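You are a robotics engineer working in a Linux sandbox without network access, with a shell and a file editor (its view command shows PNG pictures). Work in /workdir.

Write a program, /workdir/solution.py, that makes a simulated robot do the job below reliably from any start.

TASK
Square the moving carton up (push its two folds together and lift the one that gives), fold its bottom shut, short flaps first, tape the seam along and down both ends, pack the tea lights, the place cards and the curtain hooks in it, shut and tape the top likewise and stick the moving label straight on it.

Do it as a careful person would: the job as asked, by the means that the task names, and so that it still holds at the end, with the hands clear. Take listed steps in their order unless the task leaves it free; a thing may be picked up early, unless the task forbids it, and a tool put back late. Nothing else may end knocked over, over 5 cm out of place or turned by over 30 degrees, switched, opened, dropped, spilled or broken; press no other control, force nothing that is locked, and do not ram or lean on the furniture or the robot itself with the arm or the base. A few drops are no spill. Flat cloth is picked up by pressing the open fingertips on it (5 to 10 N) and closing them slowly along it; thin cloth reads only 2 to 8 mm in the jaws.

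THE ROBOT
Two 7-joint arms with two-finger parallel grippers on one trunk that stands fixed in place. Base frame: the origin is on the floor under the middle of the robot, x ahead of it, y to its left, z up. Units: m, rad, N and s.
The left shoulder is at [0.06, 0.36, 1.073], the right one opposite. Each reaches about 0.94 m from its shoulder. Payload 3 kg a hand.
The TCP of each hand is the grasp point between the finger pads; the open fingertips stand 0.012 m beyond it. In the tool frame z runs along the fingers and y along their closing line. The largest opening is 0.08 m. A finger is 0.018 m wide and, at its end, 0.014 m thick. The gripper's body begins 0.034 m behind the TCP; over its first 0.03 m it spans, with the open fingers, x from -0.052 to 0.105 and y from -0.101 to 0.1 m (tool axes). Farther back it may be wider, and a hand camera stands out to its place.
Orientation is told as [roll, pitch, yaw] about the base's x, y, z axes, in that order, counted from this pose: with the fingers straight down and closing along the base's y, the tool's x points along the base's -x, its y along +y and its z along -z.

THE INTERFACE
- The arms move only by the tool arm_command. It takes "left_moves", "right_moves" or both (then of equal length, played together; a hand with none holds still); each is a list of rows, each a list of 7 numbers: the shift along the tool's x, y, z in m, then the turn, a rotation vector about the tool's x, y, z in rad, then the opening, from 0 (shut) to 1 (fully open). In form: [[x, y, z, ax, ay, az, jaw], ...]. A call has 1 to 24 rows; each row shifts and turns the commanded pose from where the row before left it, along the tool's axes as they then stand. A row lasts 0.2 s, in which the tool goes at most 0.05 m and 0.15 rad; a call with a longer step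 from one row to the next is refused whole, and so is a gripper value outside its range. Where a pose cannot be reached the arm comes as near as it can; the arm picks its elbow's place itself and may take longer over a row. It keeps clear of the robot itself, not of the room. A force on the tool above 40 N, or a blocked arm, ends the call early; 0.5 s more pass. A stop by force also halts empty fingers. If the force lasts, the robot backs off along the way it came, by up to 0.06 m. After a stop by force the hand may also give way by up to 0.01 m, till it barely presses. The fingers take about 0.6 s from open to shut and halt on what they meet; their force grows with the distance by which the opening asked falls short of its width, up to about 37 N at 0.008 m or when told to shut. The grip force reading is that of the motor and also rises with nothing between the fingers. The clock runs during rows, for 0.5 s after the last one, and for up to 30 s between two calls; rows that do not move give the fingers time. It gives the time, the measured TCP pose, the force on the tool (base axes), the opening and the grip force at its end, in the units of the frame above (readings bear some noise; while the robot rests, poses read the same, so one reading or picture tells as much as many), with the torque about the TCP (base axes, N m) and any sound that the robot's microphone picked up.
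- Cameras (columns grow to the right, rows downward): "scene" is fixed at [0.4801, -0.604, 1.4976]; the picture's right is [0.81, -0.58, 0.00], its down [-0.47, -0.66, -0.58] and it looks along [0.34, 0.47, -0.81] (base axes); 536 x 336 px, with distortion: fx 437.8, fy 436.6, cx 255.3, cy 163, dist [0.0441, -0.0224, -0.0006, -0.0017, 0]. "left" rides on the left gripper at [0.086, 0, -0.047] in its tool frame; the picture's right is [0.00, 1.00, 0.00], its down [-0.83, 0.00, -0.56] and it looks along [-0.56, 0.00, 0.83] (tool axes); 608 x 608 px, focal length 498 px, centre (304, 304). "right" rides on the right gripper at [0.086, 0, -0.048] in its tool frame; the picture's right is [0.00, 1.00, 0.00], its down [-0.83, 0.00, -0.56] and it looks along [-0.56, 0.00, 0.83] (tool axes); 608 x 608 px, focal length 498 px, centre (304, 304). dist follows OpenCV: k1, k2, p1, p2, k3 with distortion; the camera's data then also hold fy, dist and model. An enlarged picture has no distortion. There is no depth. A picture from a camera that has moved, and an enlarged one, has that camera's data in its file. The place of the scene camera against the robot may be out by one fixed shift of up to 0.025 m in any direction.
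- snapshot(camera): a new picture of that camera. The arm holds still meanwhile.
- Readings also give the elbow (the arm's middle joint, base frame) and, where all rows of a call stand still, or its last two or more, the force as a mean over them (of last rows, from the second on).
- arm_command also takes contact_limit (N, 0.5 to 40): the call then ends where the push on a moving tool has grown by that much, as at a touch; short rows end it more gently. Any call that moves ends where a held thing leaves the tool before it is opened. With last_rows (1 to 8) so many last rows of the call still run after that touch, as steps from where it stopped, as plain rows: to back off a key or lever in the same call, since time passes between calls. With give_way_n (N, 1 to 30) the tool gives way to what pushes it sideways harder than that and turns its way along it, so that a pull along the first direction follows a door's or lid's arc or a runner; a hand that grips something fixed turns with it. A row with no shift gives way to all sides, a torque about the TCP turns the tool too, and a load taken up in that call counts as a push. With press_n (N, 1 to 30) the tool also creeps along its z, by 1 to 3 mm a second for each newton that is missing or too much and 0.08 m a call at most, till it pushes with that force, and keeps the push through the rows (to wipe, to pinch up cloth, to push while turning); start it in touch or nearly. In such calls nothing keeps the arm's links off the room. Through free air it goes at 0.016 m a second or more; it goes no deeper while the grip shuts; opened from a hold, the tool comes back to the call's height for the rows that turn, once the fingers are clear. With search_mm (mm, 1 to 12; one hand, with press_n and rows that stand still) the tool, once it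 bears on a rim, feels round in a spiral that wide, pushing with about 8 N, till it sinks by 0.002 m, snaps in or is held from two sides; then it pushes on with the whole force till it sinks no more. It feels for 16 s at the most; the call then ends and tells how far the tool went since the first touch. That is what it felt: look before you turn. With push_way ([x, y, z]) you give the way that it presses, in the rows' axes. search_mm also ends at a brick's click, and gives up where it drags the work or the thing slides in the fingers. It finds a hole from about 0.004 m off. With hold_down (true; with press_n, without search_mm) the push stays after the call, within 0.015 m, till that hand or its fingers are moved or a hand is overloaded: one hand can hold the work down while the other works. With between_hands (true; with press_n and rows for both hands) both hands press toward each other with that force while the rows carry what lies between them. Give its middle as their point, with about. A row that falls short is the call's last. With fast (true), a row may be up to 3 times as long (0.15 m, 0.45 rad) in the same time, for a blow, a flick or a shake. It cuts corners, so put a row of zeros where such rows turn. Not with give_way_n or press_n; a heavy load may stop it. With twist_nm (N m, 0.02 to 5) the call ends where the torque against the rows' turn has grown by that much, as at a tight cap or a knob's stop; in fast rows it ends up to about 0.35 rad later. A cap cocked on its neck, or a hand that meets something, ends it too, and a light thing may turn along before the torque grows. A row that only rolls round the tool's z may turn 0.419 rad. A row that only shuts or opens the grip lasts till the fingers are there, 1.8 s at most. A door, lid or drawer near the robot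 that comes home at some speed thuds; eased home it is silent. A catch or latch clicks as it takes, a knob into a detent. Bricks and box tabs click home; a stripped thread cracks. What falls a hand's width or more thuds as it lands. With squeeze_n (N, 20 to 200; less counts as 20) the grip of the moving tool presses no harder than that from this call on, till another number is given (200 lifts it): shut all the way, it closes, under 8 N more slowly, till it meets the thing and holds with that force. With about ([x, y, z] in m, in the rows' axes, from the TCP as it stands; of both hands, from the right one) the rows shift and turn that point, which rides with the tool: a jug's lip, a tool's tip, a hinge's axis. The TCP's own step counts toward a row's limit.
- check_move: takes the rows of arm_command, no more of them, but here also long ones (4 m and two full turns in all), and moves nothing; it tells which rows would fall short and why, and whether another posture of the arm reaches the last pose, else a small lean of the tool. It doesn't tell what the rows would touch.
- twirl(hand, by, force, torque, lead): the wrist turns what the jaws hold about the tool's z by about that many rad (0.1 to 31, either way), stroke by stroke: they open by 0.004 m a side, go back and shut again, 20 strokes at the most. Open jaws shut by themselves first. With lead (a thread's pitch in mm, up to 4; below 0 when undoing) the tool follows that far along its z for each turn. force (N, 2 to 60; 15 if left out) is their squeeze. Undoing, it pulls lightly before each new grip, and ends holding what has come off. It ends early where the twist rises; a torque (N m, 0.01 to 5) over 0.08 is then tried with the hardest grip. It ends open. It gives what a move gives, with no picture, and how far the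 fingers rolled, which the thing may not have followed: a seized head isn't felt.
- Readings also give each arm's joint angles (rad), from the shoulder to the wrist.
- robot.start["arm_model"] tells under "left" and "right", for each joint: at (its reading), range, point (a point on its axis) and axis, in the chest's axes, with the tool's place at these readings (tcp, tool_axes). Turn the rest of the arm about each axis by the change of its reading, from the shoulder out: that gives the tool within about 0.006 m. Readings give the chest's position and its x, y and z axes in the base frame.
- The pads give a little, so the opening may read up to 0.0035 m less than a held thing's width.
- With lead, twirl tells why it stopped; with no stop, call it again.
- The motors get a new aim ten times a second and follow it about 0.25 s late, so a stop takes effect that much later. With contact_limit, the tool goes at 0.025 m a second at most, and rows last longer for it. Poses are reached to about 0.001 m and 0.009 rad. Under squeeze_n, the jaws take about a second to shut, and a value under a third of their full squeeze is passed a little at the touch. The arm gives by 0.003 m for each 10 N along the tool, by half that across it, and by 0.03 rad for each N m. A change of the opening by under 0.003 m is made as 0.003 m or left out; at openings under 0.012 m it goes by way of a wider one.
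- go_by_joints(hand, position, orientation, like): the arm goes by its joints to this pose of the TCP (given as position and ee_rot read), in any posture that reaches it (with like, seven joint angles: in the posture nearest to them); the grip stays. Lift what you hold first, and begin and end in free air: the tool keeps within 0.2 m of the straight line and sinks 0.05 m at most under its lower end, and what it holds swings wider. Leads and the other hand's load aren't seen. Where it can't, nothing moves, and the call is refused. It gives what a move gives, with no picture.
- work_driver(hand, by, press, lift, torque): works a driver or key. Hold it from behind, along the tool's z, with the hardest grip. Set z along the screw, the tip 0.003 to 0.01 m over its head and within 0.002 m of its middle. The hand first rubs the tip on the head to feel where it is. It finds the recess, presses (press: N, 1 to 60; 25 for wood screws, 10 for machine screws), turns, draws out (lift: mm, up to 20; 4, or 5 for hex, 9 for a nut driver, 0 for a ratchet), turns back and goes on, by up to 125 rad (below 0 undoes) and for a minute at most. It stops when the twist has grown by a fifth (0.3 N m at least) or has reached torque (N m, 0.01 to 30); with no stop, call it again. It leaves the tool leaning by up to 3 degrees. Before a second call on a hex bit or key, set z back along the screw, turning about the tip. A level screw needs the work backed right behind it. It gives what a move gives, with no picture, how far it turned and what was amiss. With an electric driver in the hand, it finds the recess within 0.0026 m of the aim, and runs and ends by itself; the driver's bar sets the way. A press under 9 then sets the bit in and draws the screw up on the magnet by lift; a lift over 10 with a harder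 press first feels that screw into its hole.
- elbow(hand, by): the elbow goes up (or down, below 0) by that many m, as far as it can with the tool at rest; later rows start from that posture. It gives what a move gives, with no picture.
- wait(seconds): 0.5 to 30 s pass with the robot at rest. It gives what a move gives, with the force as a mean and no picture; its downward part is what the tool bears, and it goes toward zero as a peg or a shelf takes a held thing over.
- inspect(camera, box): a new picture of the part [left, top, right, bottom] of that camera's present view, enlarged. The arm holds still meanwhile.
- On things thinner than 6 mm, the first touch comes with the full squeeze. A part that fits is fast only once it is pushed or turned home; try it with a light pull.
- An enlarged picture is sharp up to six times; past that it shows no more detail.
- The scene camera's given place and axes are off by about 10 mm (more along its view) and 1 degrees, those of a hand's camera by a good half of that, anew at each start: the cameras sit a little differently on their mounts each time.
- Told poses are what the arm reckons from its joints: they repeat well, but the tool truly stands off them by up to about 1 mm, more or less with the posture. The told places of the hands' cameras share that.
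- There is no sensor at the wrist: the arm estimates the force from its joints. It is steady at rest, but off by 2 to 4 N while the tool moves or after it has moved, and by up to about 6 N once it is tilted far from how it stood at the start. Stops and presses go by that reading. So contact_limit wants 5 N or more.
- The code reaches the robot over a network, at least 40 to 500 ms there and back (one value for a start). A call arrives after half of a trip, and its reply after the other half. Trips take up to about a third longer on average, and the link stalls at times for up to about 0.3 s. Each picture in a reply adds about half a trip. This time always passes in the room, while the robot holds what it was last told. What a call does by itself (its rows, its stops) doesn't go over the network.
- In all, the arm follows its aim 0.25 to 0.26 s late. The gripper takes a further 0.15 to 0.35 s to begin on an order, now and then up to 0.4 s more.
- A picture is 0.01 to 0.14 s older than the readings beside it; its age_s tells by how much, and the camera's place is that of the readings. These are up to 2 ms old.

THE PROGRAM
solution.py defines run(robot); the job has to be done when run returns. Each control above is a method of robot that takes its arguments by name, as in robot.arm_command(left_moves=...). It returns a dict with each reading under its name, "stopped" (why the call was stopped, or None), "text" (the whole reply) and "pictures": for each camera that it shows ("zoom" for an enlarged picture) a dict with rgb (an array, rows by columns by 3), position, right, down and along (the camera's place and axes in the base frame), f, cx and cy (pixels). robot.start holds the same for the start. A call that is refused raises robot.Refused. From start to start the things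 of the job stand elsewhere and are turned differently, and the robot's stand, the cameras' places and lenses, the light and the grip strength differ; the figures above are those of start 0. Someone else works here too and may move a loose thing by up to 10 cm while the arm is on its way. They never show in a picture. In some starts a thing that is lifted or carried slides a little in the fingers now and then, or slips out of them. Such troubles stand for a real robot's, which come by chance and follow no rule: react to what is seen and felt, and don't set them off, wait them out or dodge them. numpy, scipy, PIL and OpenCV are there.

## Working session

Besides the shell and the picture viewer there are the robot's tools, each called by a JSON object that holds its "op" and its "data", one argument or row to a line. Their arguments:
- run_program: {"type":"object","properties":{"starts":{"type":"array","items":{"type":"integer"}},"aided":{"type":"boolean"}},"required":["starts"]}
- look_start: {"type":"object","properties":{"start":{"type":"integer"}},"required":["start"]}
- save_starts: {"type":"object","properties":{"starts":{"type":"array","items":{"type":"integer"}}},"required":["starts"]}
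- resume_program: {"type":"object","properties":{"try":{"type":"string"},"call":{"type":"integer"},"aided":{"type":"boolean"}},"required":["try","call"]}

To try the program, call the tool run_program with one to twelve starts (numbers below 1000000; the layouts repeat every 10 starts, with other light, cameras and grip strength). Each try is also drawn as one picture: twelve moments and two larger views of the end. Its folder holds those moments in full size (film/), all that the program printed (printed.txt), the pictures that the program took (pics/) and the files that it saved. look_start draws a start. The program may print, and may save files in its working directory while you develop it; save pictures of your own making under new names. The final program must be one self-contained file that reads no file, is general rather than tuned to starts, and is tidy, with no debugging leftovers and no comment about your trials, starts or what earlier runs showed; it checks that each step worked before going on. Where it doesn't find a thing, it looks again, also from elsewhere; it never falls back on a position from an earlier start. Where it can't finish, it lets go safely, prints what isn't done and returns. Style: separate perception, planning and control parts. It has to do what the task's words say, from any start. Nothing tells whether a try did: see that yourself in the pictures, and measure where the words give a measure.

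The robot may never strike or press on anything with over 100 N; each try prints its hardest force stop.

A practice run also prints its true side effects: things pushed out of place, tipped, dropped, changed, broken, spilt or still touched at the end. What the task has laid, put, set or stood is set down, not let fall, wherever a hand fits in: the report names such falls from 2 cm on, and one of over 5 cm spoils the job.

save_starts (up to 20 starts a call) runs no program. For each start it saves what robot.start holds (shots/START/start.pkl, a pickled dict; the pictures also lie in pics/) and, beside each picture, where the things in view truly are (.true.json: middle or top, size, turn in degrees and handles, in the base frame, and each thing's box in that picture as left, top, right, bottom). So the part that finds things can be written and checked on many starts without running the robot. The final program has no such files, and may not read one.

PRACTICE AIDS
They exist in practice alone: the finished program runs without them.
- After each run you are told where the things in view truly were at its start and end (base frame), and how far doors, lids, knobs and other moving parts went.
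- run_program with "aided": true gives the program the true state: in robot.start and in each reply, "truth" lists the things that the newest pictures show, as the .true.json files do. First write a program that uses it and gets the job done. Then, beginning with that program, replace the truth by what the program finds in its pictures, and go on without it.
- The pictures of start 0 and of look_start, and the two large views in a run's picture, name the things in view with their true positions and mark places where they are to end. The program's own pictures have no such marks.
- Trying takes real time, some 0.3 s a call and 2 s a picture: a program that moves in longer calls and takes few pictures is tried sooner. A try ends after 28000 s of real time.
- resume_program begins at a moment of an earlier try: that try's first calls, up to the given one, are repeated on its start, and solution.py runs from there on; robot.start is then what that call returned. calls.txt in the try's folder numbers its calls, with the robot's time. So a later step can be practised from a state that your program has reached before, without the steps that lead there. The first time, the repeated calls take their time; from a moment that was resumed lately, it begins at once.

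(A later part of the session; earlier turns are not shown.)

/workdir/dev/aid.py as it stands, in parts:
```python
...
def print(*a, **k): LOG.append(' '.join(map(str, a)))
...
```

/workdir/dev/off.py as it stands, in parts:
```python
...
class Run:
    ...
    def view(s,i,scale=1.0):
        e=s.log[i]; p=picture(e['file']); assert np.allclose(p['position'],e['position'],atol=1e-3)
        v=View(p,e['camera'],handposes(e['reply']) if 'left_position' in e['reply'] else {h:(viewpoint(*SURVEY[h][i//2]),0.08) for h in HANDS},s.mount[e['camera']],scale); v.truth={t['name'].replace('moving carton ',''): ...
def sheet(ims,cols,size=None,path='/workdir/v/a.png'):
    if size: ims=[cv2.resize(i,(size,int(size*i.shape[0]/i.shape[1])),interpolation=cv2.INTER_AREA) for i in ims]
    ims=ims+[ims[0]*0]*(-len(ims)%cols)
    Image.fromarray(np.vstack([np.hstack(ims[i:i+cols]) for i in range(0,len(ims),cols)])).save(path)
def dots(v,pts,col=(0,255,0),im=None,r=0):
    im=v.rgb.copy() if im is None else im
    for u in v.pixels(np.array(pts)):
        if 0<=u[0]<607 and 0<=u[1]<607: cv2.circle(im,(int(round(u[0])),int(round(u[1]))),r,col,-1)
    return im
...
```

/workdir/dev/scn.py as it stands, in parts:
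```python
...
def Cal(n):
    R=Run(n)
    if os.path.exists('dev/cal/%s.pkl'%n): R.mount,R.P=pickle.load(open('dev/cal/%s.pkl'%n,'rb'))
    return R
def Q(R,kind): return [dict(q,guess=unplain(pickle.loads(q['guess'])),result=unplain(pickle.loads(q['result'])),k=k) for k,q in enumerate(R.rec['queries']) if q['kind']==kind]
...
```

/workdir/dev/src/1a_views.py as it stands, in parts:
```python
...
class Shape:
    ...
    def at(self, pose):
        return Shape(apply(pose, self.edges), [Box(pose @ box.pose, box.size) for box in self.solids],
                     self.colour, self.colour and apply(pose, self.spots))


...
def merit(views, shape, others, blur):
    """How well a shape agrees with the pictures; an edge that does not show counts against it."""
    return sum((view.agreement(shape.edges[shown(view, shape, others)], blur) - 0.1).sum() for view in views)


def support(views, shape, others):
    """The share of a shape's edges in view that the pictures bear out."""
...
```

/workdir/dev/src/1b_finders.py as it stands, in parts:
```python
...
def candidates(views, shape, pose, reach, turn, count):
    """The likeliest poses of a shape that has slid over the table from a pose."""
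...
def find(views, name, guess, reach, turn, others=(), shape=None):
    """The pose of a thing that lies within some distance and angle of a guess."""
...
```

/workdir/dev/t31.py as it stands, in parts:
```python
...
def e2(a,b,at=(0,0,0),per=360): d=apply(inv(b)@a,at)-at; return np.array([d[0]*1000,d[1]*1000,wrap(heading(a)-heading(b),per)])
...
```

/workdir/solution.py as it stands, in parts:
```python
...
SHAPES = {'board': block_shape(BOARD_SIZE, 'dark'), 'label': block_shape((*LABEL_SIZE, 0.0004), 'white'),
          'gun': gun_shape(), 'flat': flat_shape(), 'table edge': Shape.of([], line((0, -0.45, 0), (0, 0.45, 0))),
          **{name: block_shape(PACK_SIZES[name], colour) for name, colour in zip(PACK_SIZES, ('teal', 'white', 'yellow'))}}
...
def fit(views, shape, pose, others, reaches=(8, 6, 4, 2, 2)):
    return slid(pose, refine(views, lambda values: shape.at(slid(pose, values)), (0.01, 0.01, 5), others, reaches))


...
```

```bash
cd /workdir; cat dev/src/3_control.py dev/src/4_job.py
```

```text
# ---------------------------------------------------------------------------
# Control
# ---------------------------------------------------------------------------

class Slipped(Trouble):
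    """A held thing left the fingers."""


class Arms:
    """Moves the hands along waypoints and tells when they do not get there."""

    ZERO_AXES = np.diag([-1.0, 1.0, -1.0])
    ROWS_PER_CALL = 24

    def __init__(self, robot):
        self.robot = robot
        self.reply = robot.start
        self.posture = {hand: list(robot.start[hand + '_joint angles']) for hand in HANDS}
        self.aim = {hand: self.pose(hand) for hand in HANDS}
        self.jaw = {hand: min(1.0, self.gap(hand) / OPENING) for hand in HANDS}
        self.adrift = set()
        self.heard = ''

    def pose(self, hand):
        turn = Rotation.from_euler('xyz', self.reply[hand + '_ee_rot']).as_matrix()
        return frame(self.reply[hand + '_position'], turn @ self.ZERO_AXES)

    def gap(self, hand):
        return self.reply[hand + '_finger_gap']

    def force(self, hand):
        return np.array(self.reply[hand + '_force'], float)

    def take(self, reply):
        self.reply = reply
        self.heard += ' '.join(line for line in reply['text'].splitlines() if 'heard' in line)
        return reply

    def listen(self):
        """The sounds since the last call of this method."""
        heard, self.heard = self.heard, ''
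        return heard

    def _rows(self, paths, speed, turn_speed):
        """Rows that lead each hand through its waypoints, the hands keeping in step."""
        rows = {hand: [] for hand in paths}
        for index in range(max(map(len, paths.values()))):
            legs = {}
            for hand, path in paths.items():
                goal = path[min(index, len(path) - 1)]
                goal, jaw = goal if isinstance(goal, tuple) else (goal, self.jaw[hand])
                legs[hand] = self.aim[hand], goal, self.jaw[hand], jaw
                self.aim[hand], self.jaw[hand] = goal, jaw
            count = max(1, *(int(np.ceil(max(np.divide(apart(*leg[:2]), (speed, turn_speed)))))
                             for leg in legs.values()))
            for hand, (start, goal, first_jaw, jaw) in legs.items():
                step = (place(goal) - place(start)) / count
                turn = turn_between(start, goal) / count
                for row in range(count):
                    axes = between(start, goal, row / count)[:3, :3]
                    opening = first_jaw + (jaw - first_jaw) * (row + 1) / count
                    rows[hand].append([*(step @ axes), *turn, np.clip(opening, 0, 1)])
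        return rows

    def move(self, left=None, right=None, speed=0.045, turn_speed=8.0, hold=0, jaws=None, slack=0.005, **options):
        """Follow waypoints, each a pose or (pose, jaw); the speeds are per row.

        With a contact_limit it returns whether a touch ended the move. Any other
        stop, and a hand that falls short, raise Trouble.
        """
        paths = {hand: path if isinstance(path, list) else [path]
                 for hand, path in zip(HANDS, (left, right)) if path is not None}
        for hand, jaw in (jaws or {}).items():
            self.jaw[hand] = jaw
            paths.setdefault(hand, [self.aim[hand]])
        rows = self._rows(paths, speed, turn_speed)
        for hand in rows:
            rows[hand] = np.array(rows[hand] + [[0] * 6 + [self.jaw[hand]]] * hold, float)
        count = len(next(iter(rows.values())))
        for part in np.array_split(np.arange(count), -(-count // self.ROWS_PER_CALL)):
            moves = {hand + '_moves': rows[hand][part].tolist() for hand in rows}
            stopped = self.take(self.robot.arm_command(**moves, **options))['stopped']
            if stopped:
                self._settle(rows)
                if 'contact_limit' in options and 'contact' in stopped:
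                    return True
                raise Trouble(f'the arm stopped: {stopped}')
        for hand in self.adrift & set(rows):
            self.aim[hand] = self.pose(hand)
            self.adrift.remove(hand)
        if 'press_n' in options:
            self._settle(rows)
        for hand in rows:
            distance, angle = apart(self.pose(hand), self.aim[hand])
            load = norm(self.force(hand))
            if distance > slack + 0.0008 * load or angle > 600 * slack + 0.4 * load:
                self._settle([hand])
                raise Trouble(f'the {hand} hand fell short by {distance:.3f} m and {angle:.0f} degrees')
        return False

    def together(self, grips, **options):
        """Move both hands through waypoints that give a pose for each."""
        self.move(*([grip[hand] for grip in grips] for hand in HANDS), **options)

    def _settle(self, hands):
        """Go on from where the hands stand; since a load shifts them, do so once more after the next move."""
        for hand in hands:
            self.aim[hand] = self.pose(hand)
            self.adrift.add(hand)

    def trim(self):
        """With both hands at rest in free air, take up what they stand off their aims."""
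        self.aim = {hand: self.pose(hand) for hand in HANDS}

    def grip(self, hand, jaw):
        """Open or shut the fingers and tell the gap that they come to."""
        self.move(jaws={hand: jaw}, hold=3)
        return self.gap(hand)

    def swing(self, hand, pose):
        """Go to a pose in free air by the joints, in the arm's usual posture."""
        angles = Rotation.from_matrix(pose[:3, :3] @ self.ZERO_AXES).as_euler('xyz')
        try:
            self.take(self.robot.go_by_joints(hand=hand, position=place(pose).tolist(),
                                              orientation=angles.tolist(), like=self.posture[hand]))
        except self.robot.Refused as refusal:
            raise Trouble(f'the {hand} arm cannot get there: {refusal}') from refusal
        if self.reply['stopped']:
            self._settle([hand])
            raise Trouble(f'the arm stopped: {self.reply["stopped"]}')
        self.aim[hand] = pose
        self.adrift.discard(hand)

    def wait(self, seconds):
        self.take(self.robot.wait(seconds=seconds))

    def picture(self, hand):
        return self.robot.snapshot(camera=hand)['pictures'][hand]


# ---------------------------------------------------------------------------
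# The job
# ---------------------------------------------------------------------------

SURVEY = [{'left': ((0.76, 0.10, 0.76), 0, 58, 0.52), 'right': ((0.76, -0.42, 0.76), -35, 55, 0.48)},
          {'left': ((0.76, 0.12, 0.76), 40, 55, 0.45), 'right': ((0.78, -0.34, 0.76), 0, 56, 0.55)},
          {'left': ((0.74, 0.02, 0.76), -50, 70, 0.46), 'right': ((0.74, -0.25, 0.76), 50, 70, 0.48)},
          {'left': ((0.86, -0.05, 0.80), -20, 45, 0.52), 'right': ((0.86, -0.28, 0.80), 20, 45, 0.52)},
          {'left': ((0.78, -0.05, 0.76), -55, 44, 0.55), 'right': ((0.78, -0.25, 0.76), 55, 44, 0.55)}]
ASIDE = shift(0.45, 0.5, 1.15) @ down(-X)
SPLAYED = {LEFT: -28, RIGHT: -28}
SETTING_TIME = 20  # s: a fold that is held springs back less


class Job:
    def __init__(self, robot):
        self.arms = Arms(robot)
        self.mount = {hand: np.eye(4) for hand in HANDS}
        self.scene = self.flat = self.carton = self.work = self.gun_home = None
        self.packed = []

    def steps(self):
        return [('look round', self.survey),
                ('square the carton up', self.square_up),
                ('turn the carton to the working place', self.turn_to_work),
                ('fold the bottom shut', self.fold_flaps),
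                ('tape the bottom', self.tape),
                ('turn the carton over', self.turn_over),
                ('spread the long flaps', self.splay),
                ('pack the three packs', self.pack),
                ('fold the top shut', self.fold_flaps),
                ('tape the top', self.tape),
                ('stick the label on', self.label)]

    # -- looking

    def look(self, *hands):
        state = {hand: (self.arms.pose(hand), self.arms.gap(hand)) for hand in HANDS}
        return [View(self.arms.picture(hand), hand, state, self.mount[hand]) for hand in hands or HANDS]

    def lookout(self, hand, height=0.14):
        """Where a hand waits, with the working place in view."""
        return vantage(hand, place(self.work) + height * Z, 47)

    def park(self, *hands):
        for hand in hands or HANDS[::-1]:
            self.arms.swing(hand, self.lookout(hand))

    def see_carton(self, *hands, guess=None):
        self.carton = find_carton(self.look(*hands), guess or self.carton)
        return self.carton

    def survey(self):
        views = []
        for spots in SURVEY:
            self.arms.together([{hand: viewpoint(*spots[hand]) for hand in HANDS}], hold=1)
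            views += self.look()
        self.mount, _ = calibrate(views)
        for view in views:
            view.remount(self.mount[view.hand])
        self.scene, self.flat = find_scene(views), find_flat(views, None)
        self.work = plan_work_place(self.scene)

    # -- squaring up

    def see_flat(self):
        self.arms.together([{hand: vantage(hand, place(self.flat), 52, 0.52) for hand in HANDS}],
                           jaws=dict.fromkeys(HANDS, 1.0), hold=1)
        self.flat = find_flat(self.look(), self.flat)

    def drag_flat(self, goal):
        press = shift(z=0.014) @ down(-X)
        self.arms.move(right=[raised(self.flat @ press, 0.15), raised(self.flat @ press, 0.02)])
        self.arms.move(right=self.flat @ press, speed=0.005, hold=6, press_n=8)
        held = inv(self.flat) @ self.arms.aim['right']
        self.arms.move(right=goal @ held, speed=0.008, turn_speed=2.5, press_n=8)
        self.arms.move(right=raised(self.arms.aim['right'], 0.15))
        self.flat = goal

    def square_up(self):
        arms = self.arms
        self.see_flat()
        goal, spot = plan_flat_place(self.flat, self.scene), plan_standing_spot(self.work, self.scene)
        aside = plan_gun_place(self.scene, [self.flat, goal], spot, self.work)
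        if apart(aside, self.scene.gun)[0] > 0.005:
            self.slide_gun(aside)
            self.see_flat()
        for _ in range(3):
            if min(flat_margins(self.flat, self.scene)) > -0.007:
                break
            self.drag_flat(goal)
            self.see_flat()
        flat, wide = self.flat, FLAT_WIDTH + 0.011
        arms.together([flat_grip(flat, wide + 0.01, height=0.14), flat_grip(flat, wide, height=0.016)],
                      jaws={'left': 0.6, 'right': 0.0}, hold=3)
        arms.trim()
        arms.together([flat_grip(flat, wide)], speed=0.008)
        arms.together([flat_grip(flat, SQUEEZED)], speed=0.003)
        arms.together([flat_grip(flat, PINCHED, lift=0.03), flat_grip(flat, PINCHED, lift=0.085)], speed=0.003)
        path = [rocking_grip(flat, *station) for station in OPENING_STATIONS]
        for part in (path[:5], path[5:8], path[8:]):
            arms.together(part, speed=0.008, turn_speed=3, hold=1)
        firm = diagonal(OVERFOLD) - FIRM
        middle = flat @ shift(y=np.mean([apply(inv(flat), place(pose))[1] for pose in path[-1].values()]))
        arms.together([level_grip(middle, 0.2, firm, 0)], speed=0.008, turn_speed=3)
        arms.together([level_grip(spot, ROLLING_HEIGHT, firm, 0)], speed=0.015, turn_speed=4)
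        arms.together([level_grip(spot, ROLLING_HEIGHT, firm, roll) for roll in span(10, 90, 10)], turn_speed=5)
        arms.together([level_grip(spot, STANDING + 0.003, firm)], speed=0.012, hold=2)
        arms.together([level_grip(spot, STANDING + 0.001, RELEASED)], speed=0.008, hold=2)
        arms.together([level_grip(spot, STANDING + 0.06, RELEASED + 0.01), level_grip(spot, STANDING + 0.2, RELEASED + 0.03, 60)],
                      slack=0.05)
        self.park()
        self.see_carton(guess=Carton(spot @ shift(z=STANDING) @ rz(54)))

    def turn_to_work(self, slack=0.012):
        arms = self.arms
        for _ in range(3):
            carton, goal = self.carton, self.work @ shift(z=STANDING)
            distance, angle = apart(carton.pose, goal)
            if distance < slack and angle < 300 * slack:
                return
            grip = carton.flap_box(RIGHT).pose @ shift(z=0.015) @ down(-X)
            arms.move(right=[raised(grip, 0.09), grip], jaws={'right': 0.5})
            arms.grip('right', 0.0)
            held = inv(carton.pose) @ grip
            arms.move(right=[between(carton.pose, goal, share) @ held for share in span(0, 1, 0.15)],
                      speed=0.015, turn_speed=4.5, hold=2)
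            arms.grip('right', 0.5)
            arms.move(right=raised(arms.aim['right'], 0.1))
            self.park('right')
            self.see_carton(guess=replace(carton, pose=goal))
        raise Trouble('the carton does not stay at the working place')

    # -- flaps

    def crease(self, flap):
        approach, arc = crease_path(self.carton, flap)
        self.arms.move(right=approach, jaws={'right': 0.0})
        self.arms.move(right=arc, speed=0.008)
        self.arms.wait(SETTING_TIME)
        self.arms.move(right=raised(arc[-1], 0.15), speed=0.025)
        self.park('right')
        self.see_carton(guess=self.carton.folded({flap: 59}))

    def tuck_short_flaps(self):
        """Hold the short flaps down and catch them under the left long flap."""
        arms, face = self.arms, self.carton.face
        arms.move(right=[short_flap_hold(face, 0.15), short_flap_hold(face, 0.06)], jaws={'right': 1.0})
        arms.move(right=short_flap_hold(face), speed=0.008, hold=2)
        face = self.see_carton('left', guess=self.carton.folded({NEAR: 90, FAR: 90})).face
        approach = beside_long_flap(face, 'left')
        arms.move(left=approach, jaws={'left': 0.0})
        arms.move(left=[long_flap_push(face, 'left', angle) for angle in span(self.carton.upper[LEFT] - 10, 75, 5)], speed=0.008)
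        arms.wait(SETTING_TIME)
        arms.move(left=[long_flap_push(face, 'left', 45), long_flap_push(face, 'left', 20), *approach[::-1]], speed=0.02)
        arms.move(right=[fingertips(face, 0, -0.015, 0.03, -27), fingertips(face, 0, -0.025, 0.15, -27)], speed=0.02)
        self.park()
        self.see_carton(guess=self.carton.folded({NEAR: 86, FAR: 86, LEFT: 38}))

    def fold_long_flaps(self):
        """Press the left long flap flat, which holds the carton, and push the right one over."""
        arms, face = self.arms, self.carton.face
        press = [long_flap_press(face, angle) for angle in span(self.carton.upper[LEFT], 90, 5)]
        above = [raised(long_flap_press(face, self.carton.upper[LEFT], 0.03), 0.08),
                 long_flap_press(face, self.carton.upper[LEFT], 0.015)]
        arms.move(left=above, jaws={'left': 0.6})
        arms.move(left=press + [long_flap_press(face, 90, -0.0025)], speed=0.006, hold=2)
        face = face @ shift(-0.02)
        approach = beside_long_flap(face, 'right')
        arms.move(right=approach, jaws={'right': 0.0})
        arms.move(right=[long_flap_push(face, 'right', angle) for angle in span(self.carton.upper[RIGHT] - 10, 88, 5)], speed=0.008)
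        arms.wait(SETTING_TIME)
        arms.move(right=[long_flap_push(face, 'right', angle) for angle in (60, 45, 25)] + approach[::-1], speed=0.02)
        arms.move(left=press[::-2] + above[::-1], speed=0.015)
        self.park()
        self.see_carton(guess=self.carton.folded({LEFT: 50, RIGHT: 50}))

    def fold_flaps(self):
        for flap in (FAR, NEAR):
            self.crease(flap)
        if not self.packed:
            self.turn_to_work(0.025)
        self.tuck_short_flaps()
        if not self.packed:
            self.turn_to_work(0.02)
        self.fold_long_flaps()

    # -- taping

    def grasp_gun(self):
        arms = self.arms
        arms.move(right=viewpoint(apply(self.scene.gun, (-0.05, -0.13, 0)), heading(self.scene.gun) + 90, 58, 0.36),
                  jaws={'right': 0.8}, hold=1)
        self.scene.gun = find_gun(self.look('right'), self.scene.gun)
        if self.gun_home is None:
            self.gun_home = self.scene.gun
        grip = self.scene.gun @ GUN_GRIP
        arms.move(right=[raised(grip, 0.15), raised(grip, 0.05)])
        arms.move(right=grip, speed=0.02)
        arms.grip('right', 0.0)
        return grip

    def slide_gun(self, goal):
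        arms = self.arms
        grip, there = self.grasp_gun(), goal @ GUN_GRIP
        arms.move(right=[raised(grip, 0.004), raised(there, 0.004), there], speed=0.012, hold=1)
        arms.grip('right', 0.7)
        arms.move(right=raised(there, 0.22))
        self.scene.gun = goal

    def take_gun(self):
        grip = self.grasp_gun()
        self.arms.move(right=raised(grip, 0.02), speed=0.005)
        self.arms.move(right=raised(grip, 0.2), speed=0.025)

    def put_gun_back(self, held):
        arms = self.arms
        if self.packed:
            self.scene.gun = self.gun_home
        home = self.scene.gun @ held
        arms.move(right=[raised(home, 0.26), raised(home, 0.025)], speed=0.03, turn_speed=6)
        arms.move(right=raised(home, -0.002), speed=0.005, hold=2)
        arms.grip('right', 0.7)
        arms.move(right=raised(home, 0.22))

    def tape(self):
        arms = self.arms
        self.take_gun()
        held, face = GUN_GRIP, self.carton.face

        def gun(x, height, slant):
            return gun_at(face, x, height, slant) @ held

        arms.move(right=[shift(y=-0.15) @ gun(0.08, 0.12, 40), gun(END + 0.012, 0.08, 75),
                         gun(END + 0.012, 0.04, UPRIGHT)], speed=0.03, turn_speed=6, hold=1)
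        views = self.look('left')
        held = inv(find_gun(views, arms.pose('right') @ inv(held), carried=True)) @ arms.pose('right')
        self.carton = find_carton(views, self.carton)
        face = self.carton.face
        first = min(self.carton.upper[LEFT], self.carton.upper[RIGHT], 42)
        arms.move(left=[shift(y=0.08) @ long_flap_hold(face, first, 0.07)[0], long_flap_hold(face, first, 0.05),
                        long_flap_hold(face, first, 0.012)])
        arms.move(left=[long_flap_hold(face, angle) for angle in span(first, 90, 8)] + [long_flap_hold(face, 90, -0.008)],
                  speed=0.005, hold=2)
        arms.move(right=[gun(END + 0.012, 0.04, UPRIGHT), gun(END + 0.01, LEG, UPRIGHT)], speed=0.02)
        arms.move(right=gun(*TAPE_START), speed=0.003, hold=3)
        arms.move(right=[gun(*station) for station in TAPE_OVER_FAR_END], speed=0.004, hold=2)
        arms.move(left=[long_flap_hold(face, 90, 0.05), shift(y=0.1) @ long_flap_hold(face, 90, 0.12)[0]], speed=0.03)
        self.park('left')
        face = self.see_carton('left', guess=self.carton.folded(dict.fromkeys(FLAPS, 90))).face
        arms.move(left=[shift(y=0.08) @ side_hold(face, 0.1), side_hold(face, 0.02)], jaws={'left': 1.0})
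        arms.move(left=side_hold(face, -0.004), speed=0.005, hold=2)
        for station in TAPE_ALONG + TAPE_DOWN_NEAR_END:
            arms.move(right=gun(*station), speed=0.005, hold=2)
        arms.move(right=[gun(*station) for station in TAPE_PARTING], speed=0.012, hold=2)
        arms.move(left=[side_hold(face, 0.03), shift(y=0.08) @ side_hold(face, 0.1)])
        self.park('left')
        arms.move(right=shift(y=-0.2) @ gun(0.0, 0.06, 40), speed=0.03)
        self.put_gun_back(held)
        self.park('right')
        self.see_carton()

    # -- turning over

    def turn_over(self):
        arms, work = self.arms, self.work
        ground = self.carton.pose @ shift(z=-STANDING)
        arms.together([wall_grip(ground, 0, 0.1, 0.04), wall_grip(ground, 0, 0, 0.03), wall_grip(ground, 0, 0, 0.008)],
                      jaws=dict.fromkeys(HANDS, 0.5))
        arms.together([wall_grip(ground, 0, 0, -0.006)], speed=0.005, hold=2)
        arms.together([wall_grip(ground, 0, 0.012, -0.006), wall_grip(work, 0, 0.012, -0.006)], speed=0.01)
        arms.together([wall_grip(work, roll, 0.012, -0.006) for roll in span(10, 90, 10)] + [wall_grip(work, 90, 0, -0.006)],
                      speed=0.01, turn_speed=6, hold=2)
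        arms.together([wall_grip(work, 90, 0, 0.012)], speed=0.01)
        arms.together([wall_grip(work, 90, 0, 0.012, True)])
        arms.together([wall_grip(work, 90, 0, -0.006, True)], speed=0.005, hold=2)
        arms.together([wall_grip(work, roll, 0.012, -0.006, True) for roll in span(90, 180, 10)], speed=0.01, turn_speed=6)
        arms.together([wall_grip(work, 180, 0, -0.006, True)], speed=0.005, hold=2)
        arms.together([wall_grip(work, 180, 0, 0.02, True)], speed=0.01)
        arms.together([wall_grip(work, 180, 0.18, 0.04, True)])
        self.park()
        self.see_carton(guess=Carton(work @ shift(z=CLOSED), self.carton.corner, lower=(90,) * 4))

    # -- packing

    def splay(self):
        self.bring_near('tea lights')
        arms, face = self.arms, self.carton.face
        arms.together([splay_grip(face, 0.1, 0.16), splay_grip(face, 0.055, 0.11), splay_grip(face, 0.055, 0.06)],
                      jaws=dict.fromkeys(HANDS, 0.0))
        arms.together([splay_grip(face, *spot) for spot in ((0.08, 0.06), (0.10, 0.056), (0.115, 0.048), (0.128, 0.036))],
                      speed=0.01, hold=2)
        arms.together([splay_grip(face, 0.10, 0.06), splay_grip(face, 0.10, 0.16)], speed=0.02)
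        self.park()
        self.see_carton(guess=self.carton.folded(SPLAYED))

    def grasp_for(self, hand, name, carton=None):
        obstacles = self.scene.obstacles(without=name) + (carton or self.carton).boxes()
        if hand == 'right':
            return plan_grasp(hand, self.scene.packs[name], obstacles, (PACK_LEAN,))
        return plan_grasp(hand, self.scene.packs[name], obstacles, (0, 15, -15, 25, -25), (0, 8, -8))

    def pick(self, hand, name):
        arms = self.arms
        grasp = self.grasp_for(hand, name)
        jaw = (PACK_SIZES[name][1] + 0.02) / OPENING
        if hand == 'right':
            arms.swing('left', ASIDE)
        arms.swing(hand, raised(grasp, 0.22))
        arms.move(**{hand: raised(grasp, 0.085)}, jaws={hand: 1.0}, hold=1)
        self.scene.packs[name] = find_pack(self.look(hand), name, self.scene.packs[name])
        grasp = self.grasp_for(hand, name)
        arms.move(**{hand: [(raised(grasp, 0.04), jaw), grasp]}, speed=0.015)
        print('gap', name, arms.grip(hand, 0.0))
        self.look(hand)
        return grasp

    def bring_near(self, name):
        """If the right hand cannot take a pack from beside the spread flaps, put it where it can."""
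        arms, splayed = self.arms, self.carton.folded(SPLAYED)
        if self.grasp_for('right', name, splayed) is not None:
            return
        hand = 'left' if self.grasp_for('left', name) is not None else 'right'
        grasp = self.pick(hand, name)
        pack = self.scene.packs[name]
        obstacles = self.scene.obstacles(without=name)[1:] + splayed.boxes()
        goal = plan_relay(hand, pack, grasp, self.scene.board, obstacles)
        there = goal.pose @ inv(pack.pose) @ grasp
        above = raised(grasp, 0.11)
        arms.move(**{hand: [above, *turning_way(hand, above, raised(there, 0.11)), raised(there, 0.015)]},
                  speed=0.025, turn_speed=7)
        arms.move(**{hand: there}, speed=0.005, hold=1)
        arms.grip(hand, (pack.size[1] + 0.02) / OPENING)
        arms.move(**{hand: raised(there, 0.2)})
        self.scene.packs[name] = goal
        self.park()

    def pack(self):
        arms = self.arms
        for name in PACK_SIZES:
            self.bring_near(name)
            grasp = self.pick('right', name)
            under = PACK_SIZES['place cards'][2] - 0.002 if 'place cards' in self.packed else 0
            path = stow_path(self.carton, name, under)
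            above = grasp.copy()
            above[2, 3] = path[0][2, 3]
            arms.move(right=[above, *turning_way('right', above, path[0])], speed=0.03, turn_speed=6)
            arms.move(right=path[1:], speed=0.01, turn_speed=4.5, hold=1)
            arms.grip('right', (PACK_SIZES[name][1] + 0.009) / OPENING)
            arms.move(right=[path[-1] @ shift(z=-0.018), *path[-3::-1]], speed=0.015, turn_speed=6)
            del self.scene.packs[name]
            self.packed.append(name)
            self.park()
            self.see_carton()

    # -- labelling

    def label(self):
        arms = self.arms
        arms.move(left=viewpoint(place(self.scene.label), -20, 46, 0.3), jaws={'left': 1.0}, hold=1)
        self.scene.label = find_label(self.look('left'), self.scene.label)
        end = self.scene.label @ shift(-LABEL_SIZE[0] / 2)
        arms.move(left=[label_grip(end, -0.025, 0.1), label_grip(end, -0.025, 0)], jaws={'left': 0.35})
        arms.move(left=label_grip(end, 0.011, 0), speed=0.01)
        arms.move(left=(label_grip(end, 0.011, 0.006), 0.0), speed=0.002, hold=3)
        arms.move(left=label_grip(end, 0.068, 0.115, 48), speed=0.005)
        surface = self.carton.face @ shift(0, 0.04, CLOSED - FACE)
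        arms.move(left=[label_grip(end, 0.0, 0.2), label_grip(surface, 0.006, 0.14), label_grip(surface, 0.006, 0.095)],
                  speed=0.025, hold=2)
        self.look('right')
        arms.swing('right', label_dab(surface @ shift(y=-0.2), 0.05, 0.1))
        arms.move(left=[label_grip(surface, *spot) for spot in ((0.006, 0.085), (-0.02, 0.064), (-0.033, 0.032), (-0.038, 0.02))],
                  speed=0.005, hold=2)
        arms.move(right=[label_dab(surface, 0.05, 0.05), label_dab(surface, 0.03, 0.01)], jaws={'right': 0.4}, speed=0.03)
        arms.move(right=label_dab(surface, 0.03, -0.004), speed=0.004, hold=2)
        arms.move(left=[(label_grip(surface, -0.037, 0.026), 0.1), (label_grip(surface, -0.036, 0.03), 0.2)], speed=0.005, hold=3)
        arms.move(left=label_grip(surface, -0.065, 0.03), speed=0.003)
        arms.move(left=[shift(y=0.15) @ label_grip(surface, -0.065, 0.04), shift(y=0.22) @ label_grip(surface, -0.065, 0.14)], speed=0.03)
        self.park('left')
        for x in (0.045, 0.015, -0.015, -0.045):
            arms.move(right=[raised(arms.aim['right'], 0.012), label_dab(surface, x, 0.008)], speed=0.015)
            arms.move(right=label_dab(surface, x, -0.004), speed=0.004, hold=1)
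        arms.move(right=raised(arms.aim['right'], 0.15))
        self.park('right')
        self.look()
```

```bash
cd /workdir; cat dev/rec.py dev/aid.py dev/off.py dev/scn.py dev/t31.py dev/t28.py dev/show.py dev/ed.py
```

```text
import pickle
np.set_printoptions(precision=3, suppress=True, linewidth=170)
class Recorder:
    """dev only: logs pictures' places and the truth"""
    def __init__(s, robot):
        s._r = robot; s.start = robot.start; s.Refused = robot.Refused; s.truth = {}; s.log = []; s.calls = 0; s.tag = ''; s.fresh = {}
        s.note(robot.start); s.last = robot.start
    def note(s, r):
        for t in r.get('truth') or []:
            s.truth[t['name'].replace('moving carton ', '')] = t; s.fresh[t['name'].replace('moving carton ', '')] = s.calls
    def __getattr__(s, name):
        f = getattr(s._r, name)
        def call(**kw):
            r = f(**kw); s.calls += 1; s.note(r)
            if 'left_position' in r: s.last = r
            if name == 'snapshot':
                p = r['pictures'][kw['camera']]
                s.log.append(dict(call=s.calls, tag=s.tag, camera=kw['camera'], position=np.array(p['position']), truth=r.get('truth'), reply={k: v for k, v in s.last.items() if k not in ('pictures', 'truth', 'text', 'arm_model')}))
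            return r
        return call
    def save(s, **more):
        pickle.dump(dict(log=s.log, **more), open('rec.pkl', 'wb'))
import base64, traceback, builtins
LOG = []
def print(*a, **k): LOG.append(' '.join(map(str, a)))
REC = None
def short(M): return '(%.3f %.3f %.3f|%.0f)' % (*place(M), heading(M))
def tpose(t, d=0): return frame(t['centre']) @ rz(t['yaw'] + d)
def near_yaw(M, guess): return M if guess is None or M[:3, 0] @ guess[:3, 0] > 0 else M @ rz(180)
def true_flat():
    F = tpose(REC.truth['moving carton'], 90) @ shift(0, -0.08); F[2, 3] = TABLE; return F
def true_gun():
    t = REC.truth['red tape gun']
    if t['tilt'] > 20: return None
    return frame(t['handles'][0]) @ rz(t['yaw'] - 90) @ shift(0.039, 0.238)
def true_carton(guess):
    T = REC.truth; t = T['moving carton']; z = t['centre'][2]; bottom_up = z > 0.84
    recent = max(('left wall', 'right wall', 'back wall'), key=lambda k: REC.fresh.get(k, -1))
    th = T[recent]['now'] if recent != 'back wall' else 180 - T[recent]['now']
    if bottom_up:
        F = rz(t['yaw'] + 180); c = np.array(t['centre']) - WIDTH / 2 * apply(F, (cos(th), sin(th), 0))
    else:
        F = rz(wrap(t['yaw'], 180)); c = np.array(t['centre']) - WIDTH / 2 * apply(F, (cos(180 - th), sin(180 - th), 0)); th = 180 - th
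    c[2] = TABLE + (STANDING if bottom_up else CLOSED)
    C = Carton(near_yaw(frame(c) @ F, guess.pose), th, guess.upper, guess.lower); up = {}
    for k, f in T.items():
        if k.endswith('bottom flap' if bottom_up else 'top flap') and REC.fresh[k] >= REC.calls - 2:
            up[min(FLAPS, key=lambda i: norm(place(C.wall(i)[0])[:2] - f['pivot'][:2]))] = f['now']
    return C.folded(up), up
def told(kind, views, guess, result, **more):
    REC.queries.append(dict(kind=kind, views=[v.index for v in views], guess=pickle.dumps(plain(guess)), result=pickle.dumps(plain(result)), **more))
def plain(x):
    if isinstance(x, (Box, Carton, Scene)): return (type(x).__name__, {k: plain(v) for k, v in x.__dict__.items()})
    if isinstance(x, dict): return {k: plain(v) for k, v in x.items()}
    return x
def unplain(x):
    if isinstance(x, tuple) and len(x) == 2 and isinstance(x[0], str): return globals()[x[0]](**{k: unplain(v) for k, v in x[1].items()})
    if isinstance(x, dict): return {k: unplain(v) for k, v in x.items()}
    return x
def aid_scene(views):
    T = REC.truth; board = Box(shift(z=0.0005) @ tpose(T['black felt board'], 90), BOARD_SIZE)
    S = Scene(board.pose[0, 3] - 0.2, board, tpose(T['moving label'], 90), true_gun(), {n: Box(tpose(T[n]), PACK_SIZES[n]) for n in PACK_SIZES})
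    told('scene', views, None, S); return S
def aid_flat(views, guess):
    F = true_flat(); told('flat', views, guess, F); print('  flat', short(F), '' if guess is None else 'guess ' + short(guess)); return F
def aid_carton(views, guess):
    C, seen = true_carton(guess); told('carton', views, guess, C, seen=seen)
    print('  carton', short(C.pose), 'off', np.round(place(inv(guess.pose) @ C.pose) * 1000).astype(int)[:2], 'corner %.0f' % C.corner, [int(seen[i]) if i in seen else None for i in FLAPS], 'tilt', REC.truth['moving carton']['tilt']); return C
def aid_gun(views, guess, carried=False):
    t = REC.truth['red tape gun']
    if carried:
        print('  gun in hand off', np.round((apply(inv(guess), t['handles'][0]) - (-0.039, -0.238, 0)) * 1000), np.round((apply(inv(guess), t['centre']) - (-0.054, -0.143, 0)) * 1000), REC.calls - REC.fresh['red tape gun'])
        mk = lambda p: guess @ shift(-0.039, -0.19 + p[1], p[2]) @ rx(p[0] * 1000) @ shift(0.039, 0.19)
        p = least_squares(lambda p: np.r_[apply(mk(p), (-0.039, -0.238, 0)) - t['handles'][0], apply(mk(p), (-0.054, -0.143, 0)) - t['centre']], np.zeros(3)).x
        G = mk(p); print('   pitch, slide', np.round(p * 1000, 1), 'grip', REC.last['right_grasp_force'])
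    else: G = true_gun(); print('  gun', short(G), 'guess', short(guess))
    told('gun', views, guess, G, carried=carried); return G
def aid_pack(views, name, guess):
    B = Box(near_yaw(tpose(REC.truth[name]), guess.pose), PACK_SIZES[name]); told('pack', views, guess, B, name=name); print('  ' + name, short(B.pose), 'guess', short(guess.pose)); return B
def aid_label(views, guess):
    L = tpose(REC.truth['moving label'], 90); told('label', views, guess, L); return L
for _n in AID: globals()['find_' + _n] = globals()['aid_' + _n]
_look = Job.look
def look(self, *hands):
    views = _look(self, *hands)
    for i, v in enumerate(views): v.index = len(REC.log) - len(views) + i
    return views
Job.look = look
_move = Arms.move
def move(self, *a, **k):
    import sys; f = sys._getframe(1)
    while f.f_code.co_name in ('together', 'grip', 'move'): f = f.f_back
    n = len(self.heard)
    try: return _move(self, *a, **k)
    finally:
        line = ''
        for h in HANDS:
            F = self.force(h); e = (place(self.pose(h)) - place(self.aim[h])) * 1000
            if norm(F) > 6.5 or norm(e) > 3.5: line += ' %s F%s e%s' % (h[0], np.round(F).astype(int), np.round(e).astype(int))
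        if f.f_code.co_name in SNAP:
            REC.snapshot(camera='scene'); t = REC.truth['moving carton']
            line += ' | p%d c%s y%.0f t%.0f w%s' % (len(REC.log), np.round(t['centre'], 3), t['yaw'], t['tilt'], [round(REC.truth[k]['now']) for k in ('left wall', 'right wall') if REC.fresh.get(k) == REC.calls]) + ' tea %s' % REC.truth['tea lights']['centre'][:2]
        if line or self.heard[n:]: print('   #%d %s:%d' % (REC.calls + CALL0, f.f_code.co_name, f.f_lineno), line, ' '.join(sorted(set(self.heard[n:].replace('heard:', ' ').split()))))
Arms.move = move
STATE_KEYS = ('mount', 'scene', 'flat', 'carton', 'work', 'packed', 'gun_home')
def run(robot):
    global REC
    REC = Recorder(robot); REC.queries = []; job = Job(REC); states = {}
    if STATE:
        st = pickle.loads(base64.b64decode(STATE)); job.arms.posture = st.pop('posture'); aim = st.pop('aim'); job.arms.aim = {h: aim[h] if apart(aim[h], job.arms.aim[h])[0] < 0.02 else job.arms.aim[h] for h in HANDS}; job.arms.jaw = st.pop('jaw'); REC.truth = {**st.pop('truth'), **REC.truth}; REC.fresh = {k: -9 for k in REC.truth}
        for k, v in st.items(): setattr(job, k, unplain(v))
    try:
        for i, (name, step) in list(enumerate(job.steps()))[FIRST:LAST]:
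            if i > FIRST: job.arms.take(REC.wait(seconds=0.5))
            states[i] = (REC.calls + CALL0, pickle.dumps(dict({k: plain(getattr(job, k)) for k in STATE_KEYS}, posture=job.arms.posture, aim=job.arms.aim, jaw=job.arms.jaw, truth=REC.truth)))
            REC.tag = name; print('== %d %s (call %d, %.0f s)' % (i, name, REC.calls + CALL0, job.arms.reply['time'])); step()
        job.arms.take(REC.wait(seconds=0.5))
        states[i + 1] = (REC.calls + CALL0, pickle.dumps(dict({k: plain(getattr(job, k)) for k in STATE_KEYS}, posture=job.arms.posture, aim=job.arms.aim, jaw=job.arms.jaw, truth=REC.truth)))
    except Exception as e:
        print('FAILED', repr(e), [(f.name, f.lineno) for f in traceback.extract_tb(e.__traceback__)][1:4], *(np.round(job.arms.reply[h + '_joint angles'], 1) for h in HANDS)); REC.snapshot(camera='scene'); REC.log.pop()
    REC.save(mount=job.mount, states=states, queries=REC.queries); open('log.txt', 'w').write('\n'.join(LOG) + '\n'); builtins.print(LOG[-1][:200])
import pickle,glob,json,os,sys,time
from PIL import Image
for f in sorted(glob.glob('/workdir/dev/src/[012]*.py')): exec(open(f).read())
if 'SURVEY' not in globals(): exec(open('/workdir/dev/sv.py').read())
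np.set_printoptions(precision=3,suppress=True,linewidth=170)
def picture(path):
    d=json.load(open(path[:-4]+'.json')); d={k:(np.array(v) if isinstance(v,list) else v) for k,v in d.items()}
    d['rgb']=np.array(Image.open(path).convert('RGB')); return d
def handposes(reply):
    return {h:(frame(reply[h+'_position'],Rotation.from_euler('xyz',reply[h+'_ee_rot']).as_matrix()@np.diag([-1.,1,-1])),reply[h+'_finger_gap']) for h in HANDS}
class Run:
    def __init__(s,name):
        s.dir=sorted(glob.glob('/workdir/runs/%s*'%name))[-1]; s.rec=pickle.load(open(glob.glob(s.dir+'/**/rec.pkl',recursive=True)[0],'rb')); s.log=s.rec['log']
        s.files={}
        for f in glob.glob(s.dir+'/pics/*.png'): s.files[int(os.path.basename(f)[:3])]=f
        fs=[f for k,f in sorted(s.files.items()) if k>0]
        for e in s.log[::-1]:
            while not (e['camera'] in os.path.basename(fs[-1]) and np.allclose(json.load(open(fs[-1][:-4]+'.json'))['position'],e['position'],atol=3e-4)): fs.pop()
            e['file']=fs.pop()
        s.mount=s.rec.get('mount') or {h:np.eye(4) for h in HANDS}
    def view(s,i,scale=1.0):
        e=s.log[i]; p=picture(e['file']); assert np.allclose(p['position'],e['position'],atol=1e-3)
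        v=View(p,e['camera'],handposes(e['reply']) if 'left_position' in e['reply'] else {h:(viewpoint(*SURVEY[h][i//2]),0.08) for h in HANDS},s.mount[e['camera']],scale); v.truth={t['name'].replace('moving carton ',''):t for t in e['truth'] or []}; return v
def sheet(ims,cols,size=None,path='/workdir/v/a.png'):
    if size: ims=[cv2.resize(i,(size,int(size*i.shape[0]/i.shape[1])),interpolation=cv2.INTER_AREA) for i in ims]
    ims=ims+[ims[0]*0]*(-len(ims)%cols)
    Image.fromarray(np.vstack([np.hstack(ims[i:i+cols]) for i in range(0,len(ims),cols)])).save(path)
def dots(v,pts,col=(0,255,0),im=None,r=0):
    im=v.rgb.copy() if im is None else im
    for u in v.pixels(np.array(pts)):
        if 0<=u[0]<607 and 0<=u[1]<607: cv2.circle(im,(int(round(u[0])),int(round(u[1]))),r,col,-1)
    return im
def up(im): return np.ascontiguousarray(im[::-1,::-1])
def boxline(b,n=30):
    c=b.corners(); return np.vstack([np.linspace(c[i],c[j],n) for i in range(8) for j in range(i) if bin(i^j).count('1')==1])
def tbox(t): return Box(frame(t['centre'])@rz(t['yaw']),t['size'])
exec(open('/workdir/dev/off.py').read())
def unplain(x):
    if isinstance(x, tuple) and len(x) == 2 and isinstance(x[0], str): return globals()[x[0]](**{k: unplain(v) for k, v in x[1].items()})
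    if isinstance(x, dict): return {k: unplain(v) for k, v in x.items()}
    return x
EDGE=[0.565,0.555,0.55,0.56,0.615,0.565,0.57,0.58,0.545,0.575]
def scene(k):
    q=pickle.load(open('/workdir/runs/071_start%d/rec.pkl'%(30+k),'rb'))['queries']
    S=unplain(pickle.loads(q[0]['result'])); F=pickle.loads(q[1]['result']); return S,F
def top(im,box,col,t=1):
    c=box.corners()[:,:2]; u=np.stack([(0.35-c[:,1])*380,(1.0-c[:,0])*380],1); cv2.polylines(im,[cv2.convexHull(u.astype(np.int32))],True,col,t)
def sheetbox(F): return box_from(F,(-0.131,0.131),(-0.1915,0.1915),(0,0.008))
def canvas(S):
    im=np.full((200,440,3),255,np.uint8); r=int((1-S.table_edge)*380); im[r]=(150,150,150)
    for b in S.obstacles(): top(im,b,(0,0,0))
    return im
if __name__=='__main__' and 'scn' in sys.argv[0]:
    ims=[]
    for k in range(10):
        S,F=scene(k); im=canvas(S); top(im,sheetbox(F),(200,120,0)); G=plan_flat_place(F,S); top(im,sheetbox(G),(0,160,0))
        for h,p in flat_grip(G,0.394).items():
            for b in hand_boxes(p,0.048)[:3]: top(im,b,(0,0,255))
        cv2.putText(im,str(k),(5,20),0,0.7,(255,0,0),2); ims.append(im); print(k,round(S.table_edge,3),EDGE[k],place(F)[:2],round(heading(F)),place(S.gun)[:2],round(heading(S.gun)))
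    sheet(ims,3)
ALL=[d[5:] for d in sorted(glob.glob('runs/07[18]*')+glob.glob('runs/080*'))]
def Cal(n):
    R=Run(n)
    if os.path.exists('dev/cal/%s.pkl'%n): R.mount,R.P=pickle.load(open('dev/cal/%s.pkl'%n,'rb'))
    return R
def Q(R,kind): return [dict(q,guess=unplain(pickle.loads(q['guess'])),result=unplain(pickle.loads(q['result'])),k=k) for k,q in enumerate(R.rec['queries']) if q['kind']==kind]
def err(a,b,per=360): return '(%3.0f %3.0f %4.1f)'%(*((place(a)-place(b))[:2]*1000),wrap(heading(a)-heading(b),per))
exec(open('dev/scn.py').read())
_req=require; LAST=[]
def require(views,name,shape,others,least=0.5):
    s=support(views,shape,others); c=1
    if shape.colour:
        hits=[view.coloured(shape.spots, shape.colour)[view.sees(shape.spots, others)] for view in views]; c=sum(map(np.sum,hits))/max(sum(map(len,hits)),3)
    LAST[:]=[s,c]
def e2(a,b,at=(0,0,0),per=360): d=apply(inv(b)@a,at)-at; return np.array([d[0]*1000,d[1]*1000,wrap(heading(a)-heading(b),per)])
if 't31' in sys.argv[0]:
  import collections; D=collections.defaultdict(list)
  def note(k,n,e,t0):
    D[k].append([*e,*LAST,time.time()-t0])
    if max(abs(e[:2]))>3.5 or abs(e[2])>3 or LAST[0]<0.58 or LAST[1]<0.6: print(' ',k,n,np.round(e,1),np.round(LAST,2))
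  for n in ALL[int(sys.argv[1])::2]:
    R=Cal(n); S=Q(R,'scene')[0]['result']; o=[feeder_box(S.label)]
    for q in Q(R,'flat')[1:]:
        V=[R.view(i) for i in q['views']]; t=time.time(); note('flat',(n[-2:],q['k']),e2(find(V,'flat carton',q['guess'],0.12,20),q['result']),t)
    for q in Q(R,'gun'):
        if q['carried']: continue
        V=[R.view(i) for i in q['views']]; t=time.time(); note('gun',(n[-2:],q['k']),e2(find(V,'tape gun',q['guess'],0.12,30),q['result'],(*GRIP_SPOT,0)),t)
    for q in Q(R,'label'):
        V=[R.view(i,0.7) for i in q['views']]; t=time.time(); note('label',(n[-2:],q['k']),e2(find(V,'label',q['guess'],0.1,25),q['result']),t)
    for q in Q(R,'pack'):
        V=[R.view(i,0.4) for i in q['views']]; t=time.time(); note('hover',(n[-2:],q['k'],q['name']),e2(find(V,q['name'],q['guess'].pose,0.06,20,o),q['result'].pose,per=180),t)
        i=q['views'][0]+1
        if n[:3]=='080' and i<len(R.log) and R.log[i]['camera']==V[0].hand:
            v=R.view(i,0.25); t=time.time()
            if q['name'] in v.truth: note('inhand',(n[-2:],q['k'],q['name']),e2(find([v],q['name'],q['result'].pose,0.045,3,o,replace(SHAPES[q['name']],colour=None)),tbox(v.truth[q['name']]).pose,per=180),t)
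  for k,a in D.items(): a=np.array(a); print(k,len(a),'median',np.round(np.median(a,0),2),'sd',np.round(a.std(0)[:3],2),'min',np.round(a.min(0)[3:5],2))
exec(open('dev/scn.py').read())
for n in [a for a in ALL if a[-2:] in sys.argv[1:]]:
    R=Cal(n); S=Q(R,'scene')[0]['result']
    for q in Q(R,'carton'):
        V=[R.view(i) for i in q['views']]; t=time.time(); C=find_carton(V,q['guess'],loose=FLAPS if len(V)==2 and min(q['guess'].upper)<85 else ()); T=q['result']
        if max(apart(C.pose,T.pose)*np.array([1/0.0035,1/1.5]))>1 or abs(C.corner-T.corner)>3 or any(abs(C.upper[f]-a)>6 for f,a in q['seen'].items()) or support(V,carton_shape(C),[])<0.48: print(n[-2:],'%2d'%q['k'],R.log[q['views'][0]]['tag'][:12].ljust(12),len(V),err(C.pose,T.pose),'c%3.0f%+.0f'%(T.corner,C.corner-T.corner),' '.join('%3d%+3.0f'%(q['seen'][f],C.upper[f]-q['seen'][f]) if f in q['seen'] else '   %3.0f'%C.upper[f] for f in FLAPS),'s %.2f'%support(V,carton_shape(C),[]),'%.1fs'%(time.time()-t))
import sys,glob,os
from PIL import Image, ImageDraw
# usage: show.py size cols run item... ; item = picture number (hand pictures are turned upright), fN = film frame, 'all'
size,cols=int(sys.argv[1]),int(sys.argv[2]); run=sorted(glob.glob('/workdir/runs/%s*'%(sys.argv[3] if sys.argv[3]!='last' else '')))[-1]
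fs=[]
for it in sys.argv[4:]:
    crop=None
    if ':' in it: it,c=it.split(':'); crop=[int(x) for x in c.split(',')]
    if it=='all': g=[f for f in sorted(glob.glob(run+'/pics/*.png')) if not os.path.basename(f).startswith('000')]
    elif it in('left','right','scene','zoom'): g=[f for f in sorted(glob.glob(run+'/pics/*_%s.png'%it)) if not os.path.basename(f).startswith('000')]
    elif it[0]=='f': g=glob.glob(run+'/film/%02d_*.png'%int(it[1:]))
    elif it[0]=='-': g=[sorted(glob.glob(run+'/pics/*.png'))[int(it)]]
    else: g=sorted(glob.glob(run+'/pics/%03d_*.png'%int(it)))
    fs+=[(f,crop) for f in g]
ims=[]
for f,crop in fs:
    im=Image.open(f).convert('RGB')
    if im.width==im.height: im=im.rotate(180)
    if crop: im=im.crop(crop)
    im=im.resize((size,int(size*im.height/im.width)),Image.LANCZOS); ImageDraw.Draw(im).text((3,3),os.path.basename(f)[:-4],fill=(0,255,255)); ims.append(im)
rows=[ims[i:i+cols] for i in range(0,len(ims),cols)]
W=Image.new('RGB',(size*min(cols,len(ims)),sum(max(i.height for i in r) for r in rows))); y=0
for r in rows:
    for k,im in enumerate(r): W.paste(im,(k*size,y))
    y+=max(i.height for i in r)
W.save('/workdir/v/a.png'); print(run,W.size)
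def sub(path, *pairs):
    path='/workdir/dev/src/'+path if '/' not in path else path
    s=open(path).read()
    for a,b in pairs:
        assert s.count(a)==1,(a,s.count(a)); s=s.replace(a,b)
    open(path,'w').write(s)
def cut(path, a, b, new):
    path='/workdir/dev/src/'+path if '/' not in path else path
    s=open(path).read(); i=s.index(a); j=s.index(b,i) if b else len(s)
    open(path,'w').write(s[:i]+new+s[j:])
```

```bash
cd /workdir; export OMP_NUM_THREADS=1 OPENBLAS_NUM_THREADS=1; mkdir -p v; cat > dev/t32.py <<'E'
exec(open('dev/t31.py').read())
ims=[]
for n,k in (('071_start33',3),('071_start39',2),('078_start49',2),('078_start49',4)):
    R=Cal(n); q=[q for q in Q(R,'flat') if q['k']==k][0]; V=[R.view(i) for i in q['views']]; sh=SHAPES['flat carton']
    print(n,k,'guess',e2(q['guess'],q['result']))
    for rough in list(candidates(V,sh,q['guess'],0.12,20,8))+[q['result']]:
        p=fit(V,sh,rough,()); print('  ',np.round(e2(rough,q['result'])),np.round(e2(p,q['result']),1),'merit %.0f sup %.2f'%(merit(V,sh.at(p),(),1),support(V,sh.at(p),())))
    p=find(V,'flat carton',q['guess'],0.12,20)
    for v in V: ims.append(up(dots(v,sh.at(p).edges[::2,0],(255,0,0),dots(v,sh.at(q['result']).edges[::3,0],r=0),r=1)))
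sheet(ims,4,400)
E
python3 dev/t32.py
```

```text
071_start33 3 guess [-0.918  3.582 -5.   ]
   [-6. -1.  1.] [-3.8  0.9 -0. ] merit 42 sup 0.63
   [-41.   1.  -2.] [-39.5   1.7  -0.8] merit 49 sup 0.54
   [-5.  8. -5.] [-2.2  3.3 -1.6] merit 4 sup 0.58
   [21. -2. -2.] [23.4  1.3 -0.5] merit -13 sup 0.40
   [-3. 79. -2.] [-0.4 77.8 -1.3] merit -98 sup 0.29
   [-14.   8.   6.] [-10.4   6.3   3.7] merit -109 sup 0.32
   [  3. -10.  -8.] [ 0.3 -5.  -4.5] merit -123 sup 0.32
   [-3. 61.  1.] [-1.8 63.7  0.9] merit -102 sup 0.30
   [-0. -0.  0.] [ 0.4  1.4 -0.5] merit 140 sup 0.78
071_start39 2 guess [0. 0. 0.]
   [-4.  5.  0.] [-3.9  0.7  0.1] merit 85 sup 0.71
   [-40.   5.   0.] [-40.5   0.8   0.1] merit 89 sup 0.52
   [-5. -4. -6.] [-1.4 -0.9 -0.9] merit 32 sup 0.63
   [-5. -4.  6.] [-2.2 -1.7  1.4] merit 0 sup 0.61
   [31.  4.  0.] [30.4  0.8  0. ] merit 10 sup 0.42
   [-13.  14.   9.] [-15.1  13.6   8.6] merit -106 sup 0.23
   [-3. 58.  0.] [-0.7 59.3 -0.3] merit -107 sup 0.28
   [ -6. -75.   0.] [ -2.7 -77.7   0.5] merit -120 sup 0.27
   [0. 0. 0.] [0.9 0.7 0.1] merit 197 sup 0.83
078_start49 2 guess [-0.  0.  0.]
   [-5. -4.  0.] [-3.5 -2.   0.1] merit 38 sup 0.63
   [-40.  -4.   0.] [-39.9  -1.4  -0. ] merit 67 sup 0.54
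   [5. 4. 6.] [-0.6 -1.   0.9] merit 25 sup 0.60
   [ 5.  4. -6.] [-0.6  0.1 -1.1] merit 24 sup 0.64
   [31. -5.  0.] [31.1 -1.9 -0.2] merit -26 sup 0.41
   [-3. 58.  0.] [-2.8 58.6  0.7] merit -128 sup 0.30
   [-22.  -4.   6.] [-17.7  -2.8   3. ] merit -106 sup 0.33
   [ -6. -75.   0.] [ -3.  -76.    0.2] merit -122 sup 0.27
   [-0.  0.  0.] [ 1.4 -2.   0.1] merit 148 sup 0.75
078_start49 4 guess [-0.  0.  0.]
   [-5. -4.  0.] [-3.3 -1.7  0.2] merit 21 sup 0.62
   [-40.  -4.   0.] [-39.9  -1.3  -0.1] merit 56 sup 0.54
   [-4.  5.  6.] [-1.6  0.1  1.3] merit 17 sup 0.59
   [ 5.  4. -6.] [-0.7  0.5 -1.1] merit 13 sup 0.63
   [31. -5.  0.] [31.4 -1.8  0. ] merit -37 sup 0.34
   [-3. 58.  0.] [-3.1 58.7  0.5] merit -128 sup 0.30
   [ -6. -67.   0.] [ -3.2 -67.6   0.2] merit -119 sup 0.28
   [-22.  14.   9.] [-20.2  11.8   8.2] merit -109 sup 0.29
   [-0.  0.  0.] [ 1.5 -0.7  0.1] merit 129 sup 0.78
```

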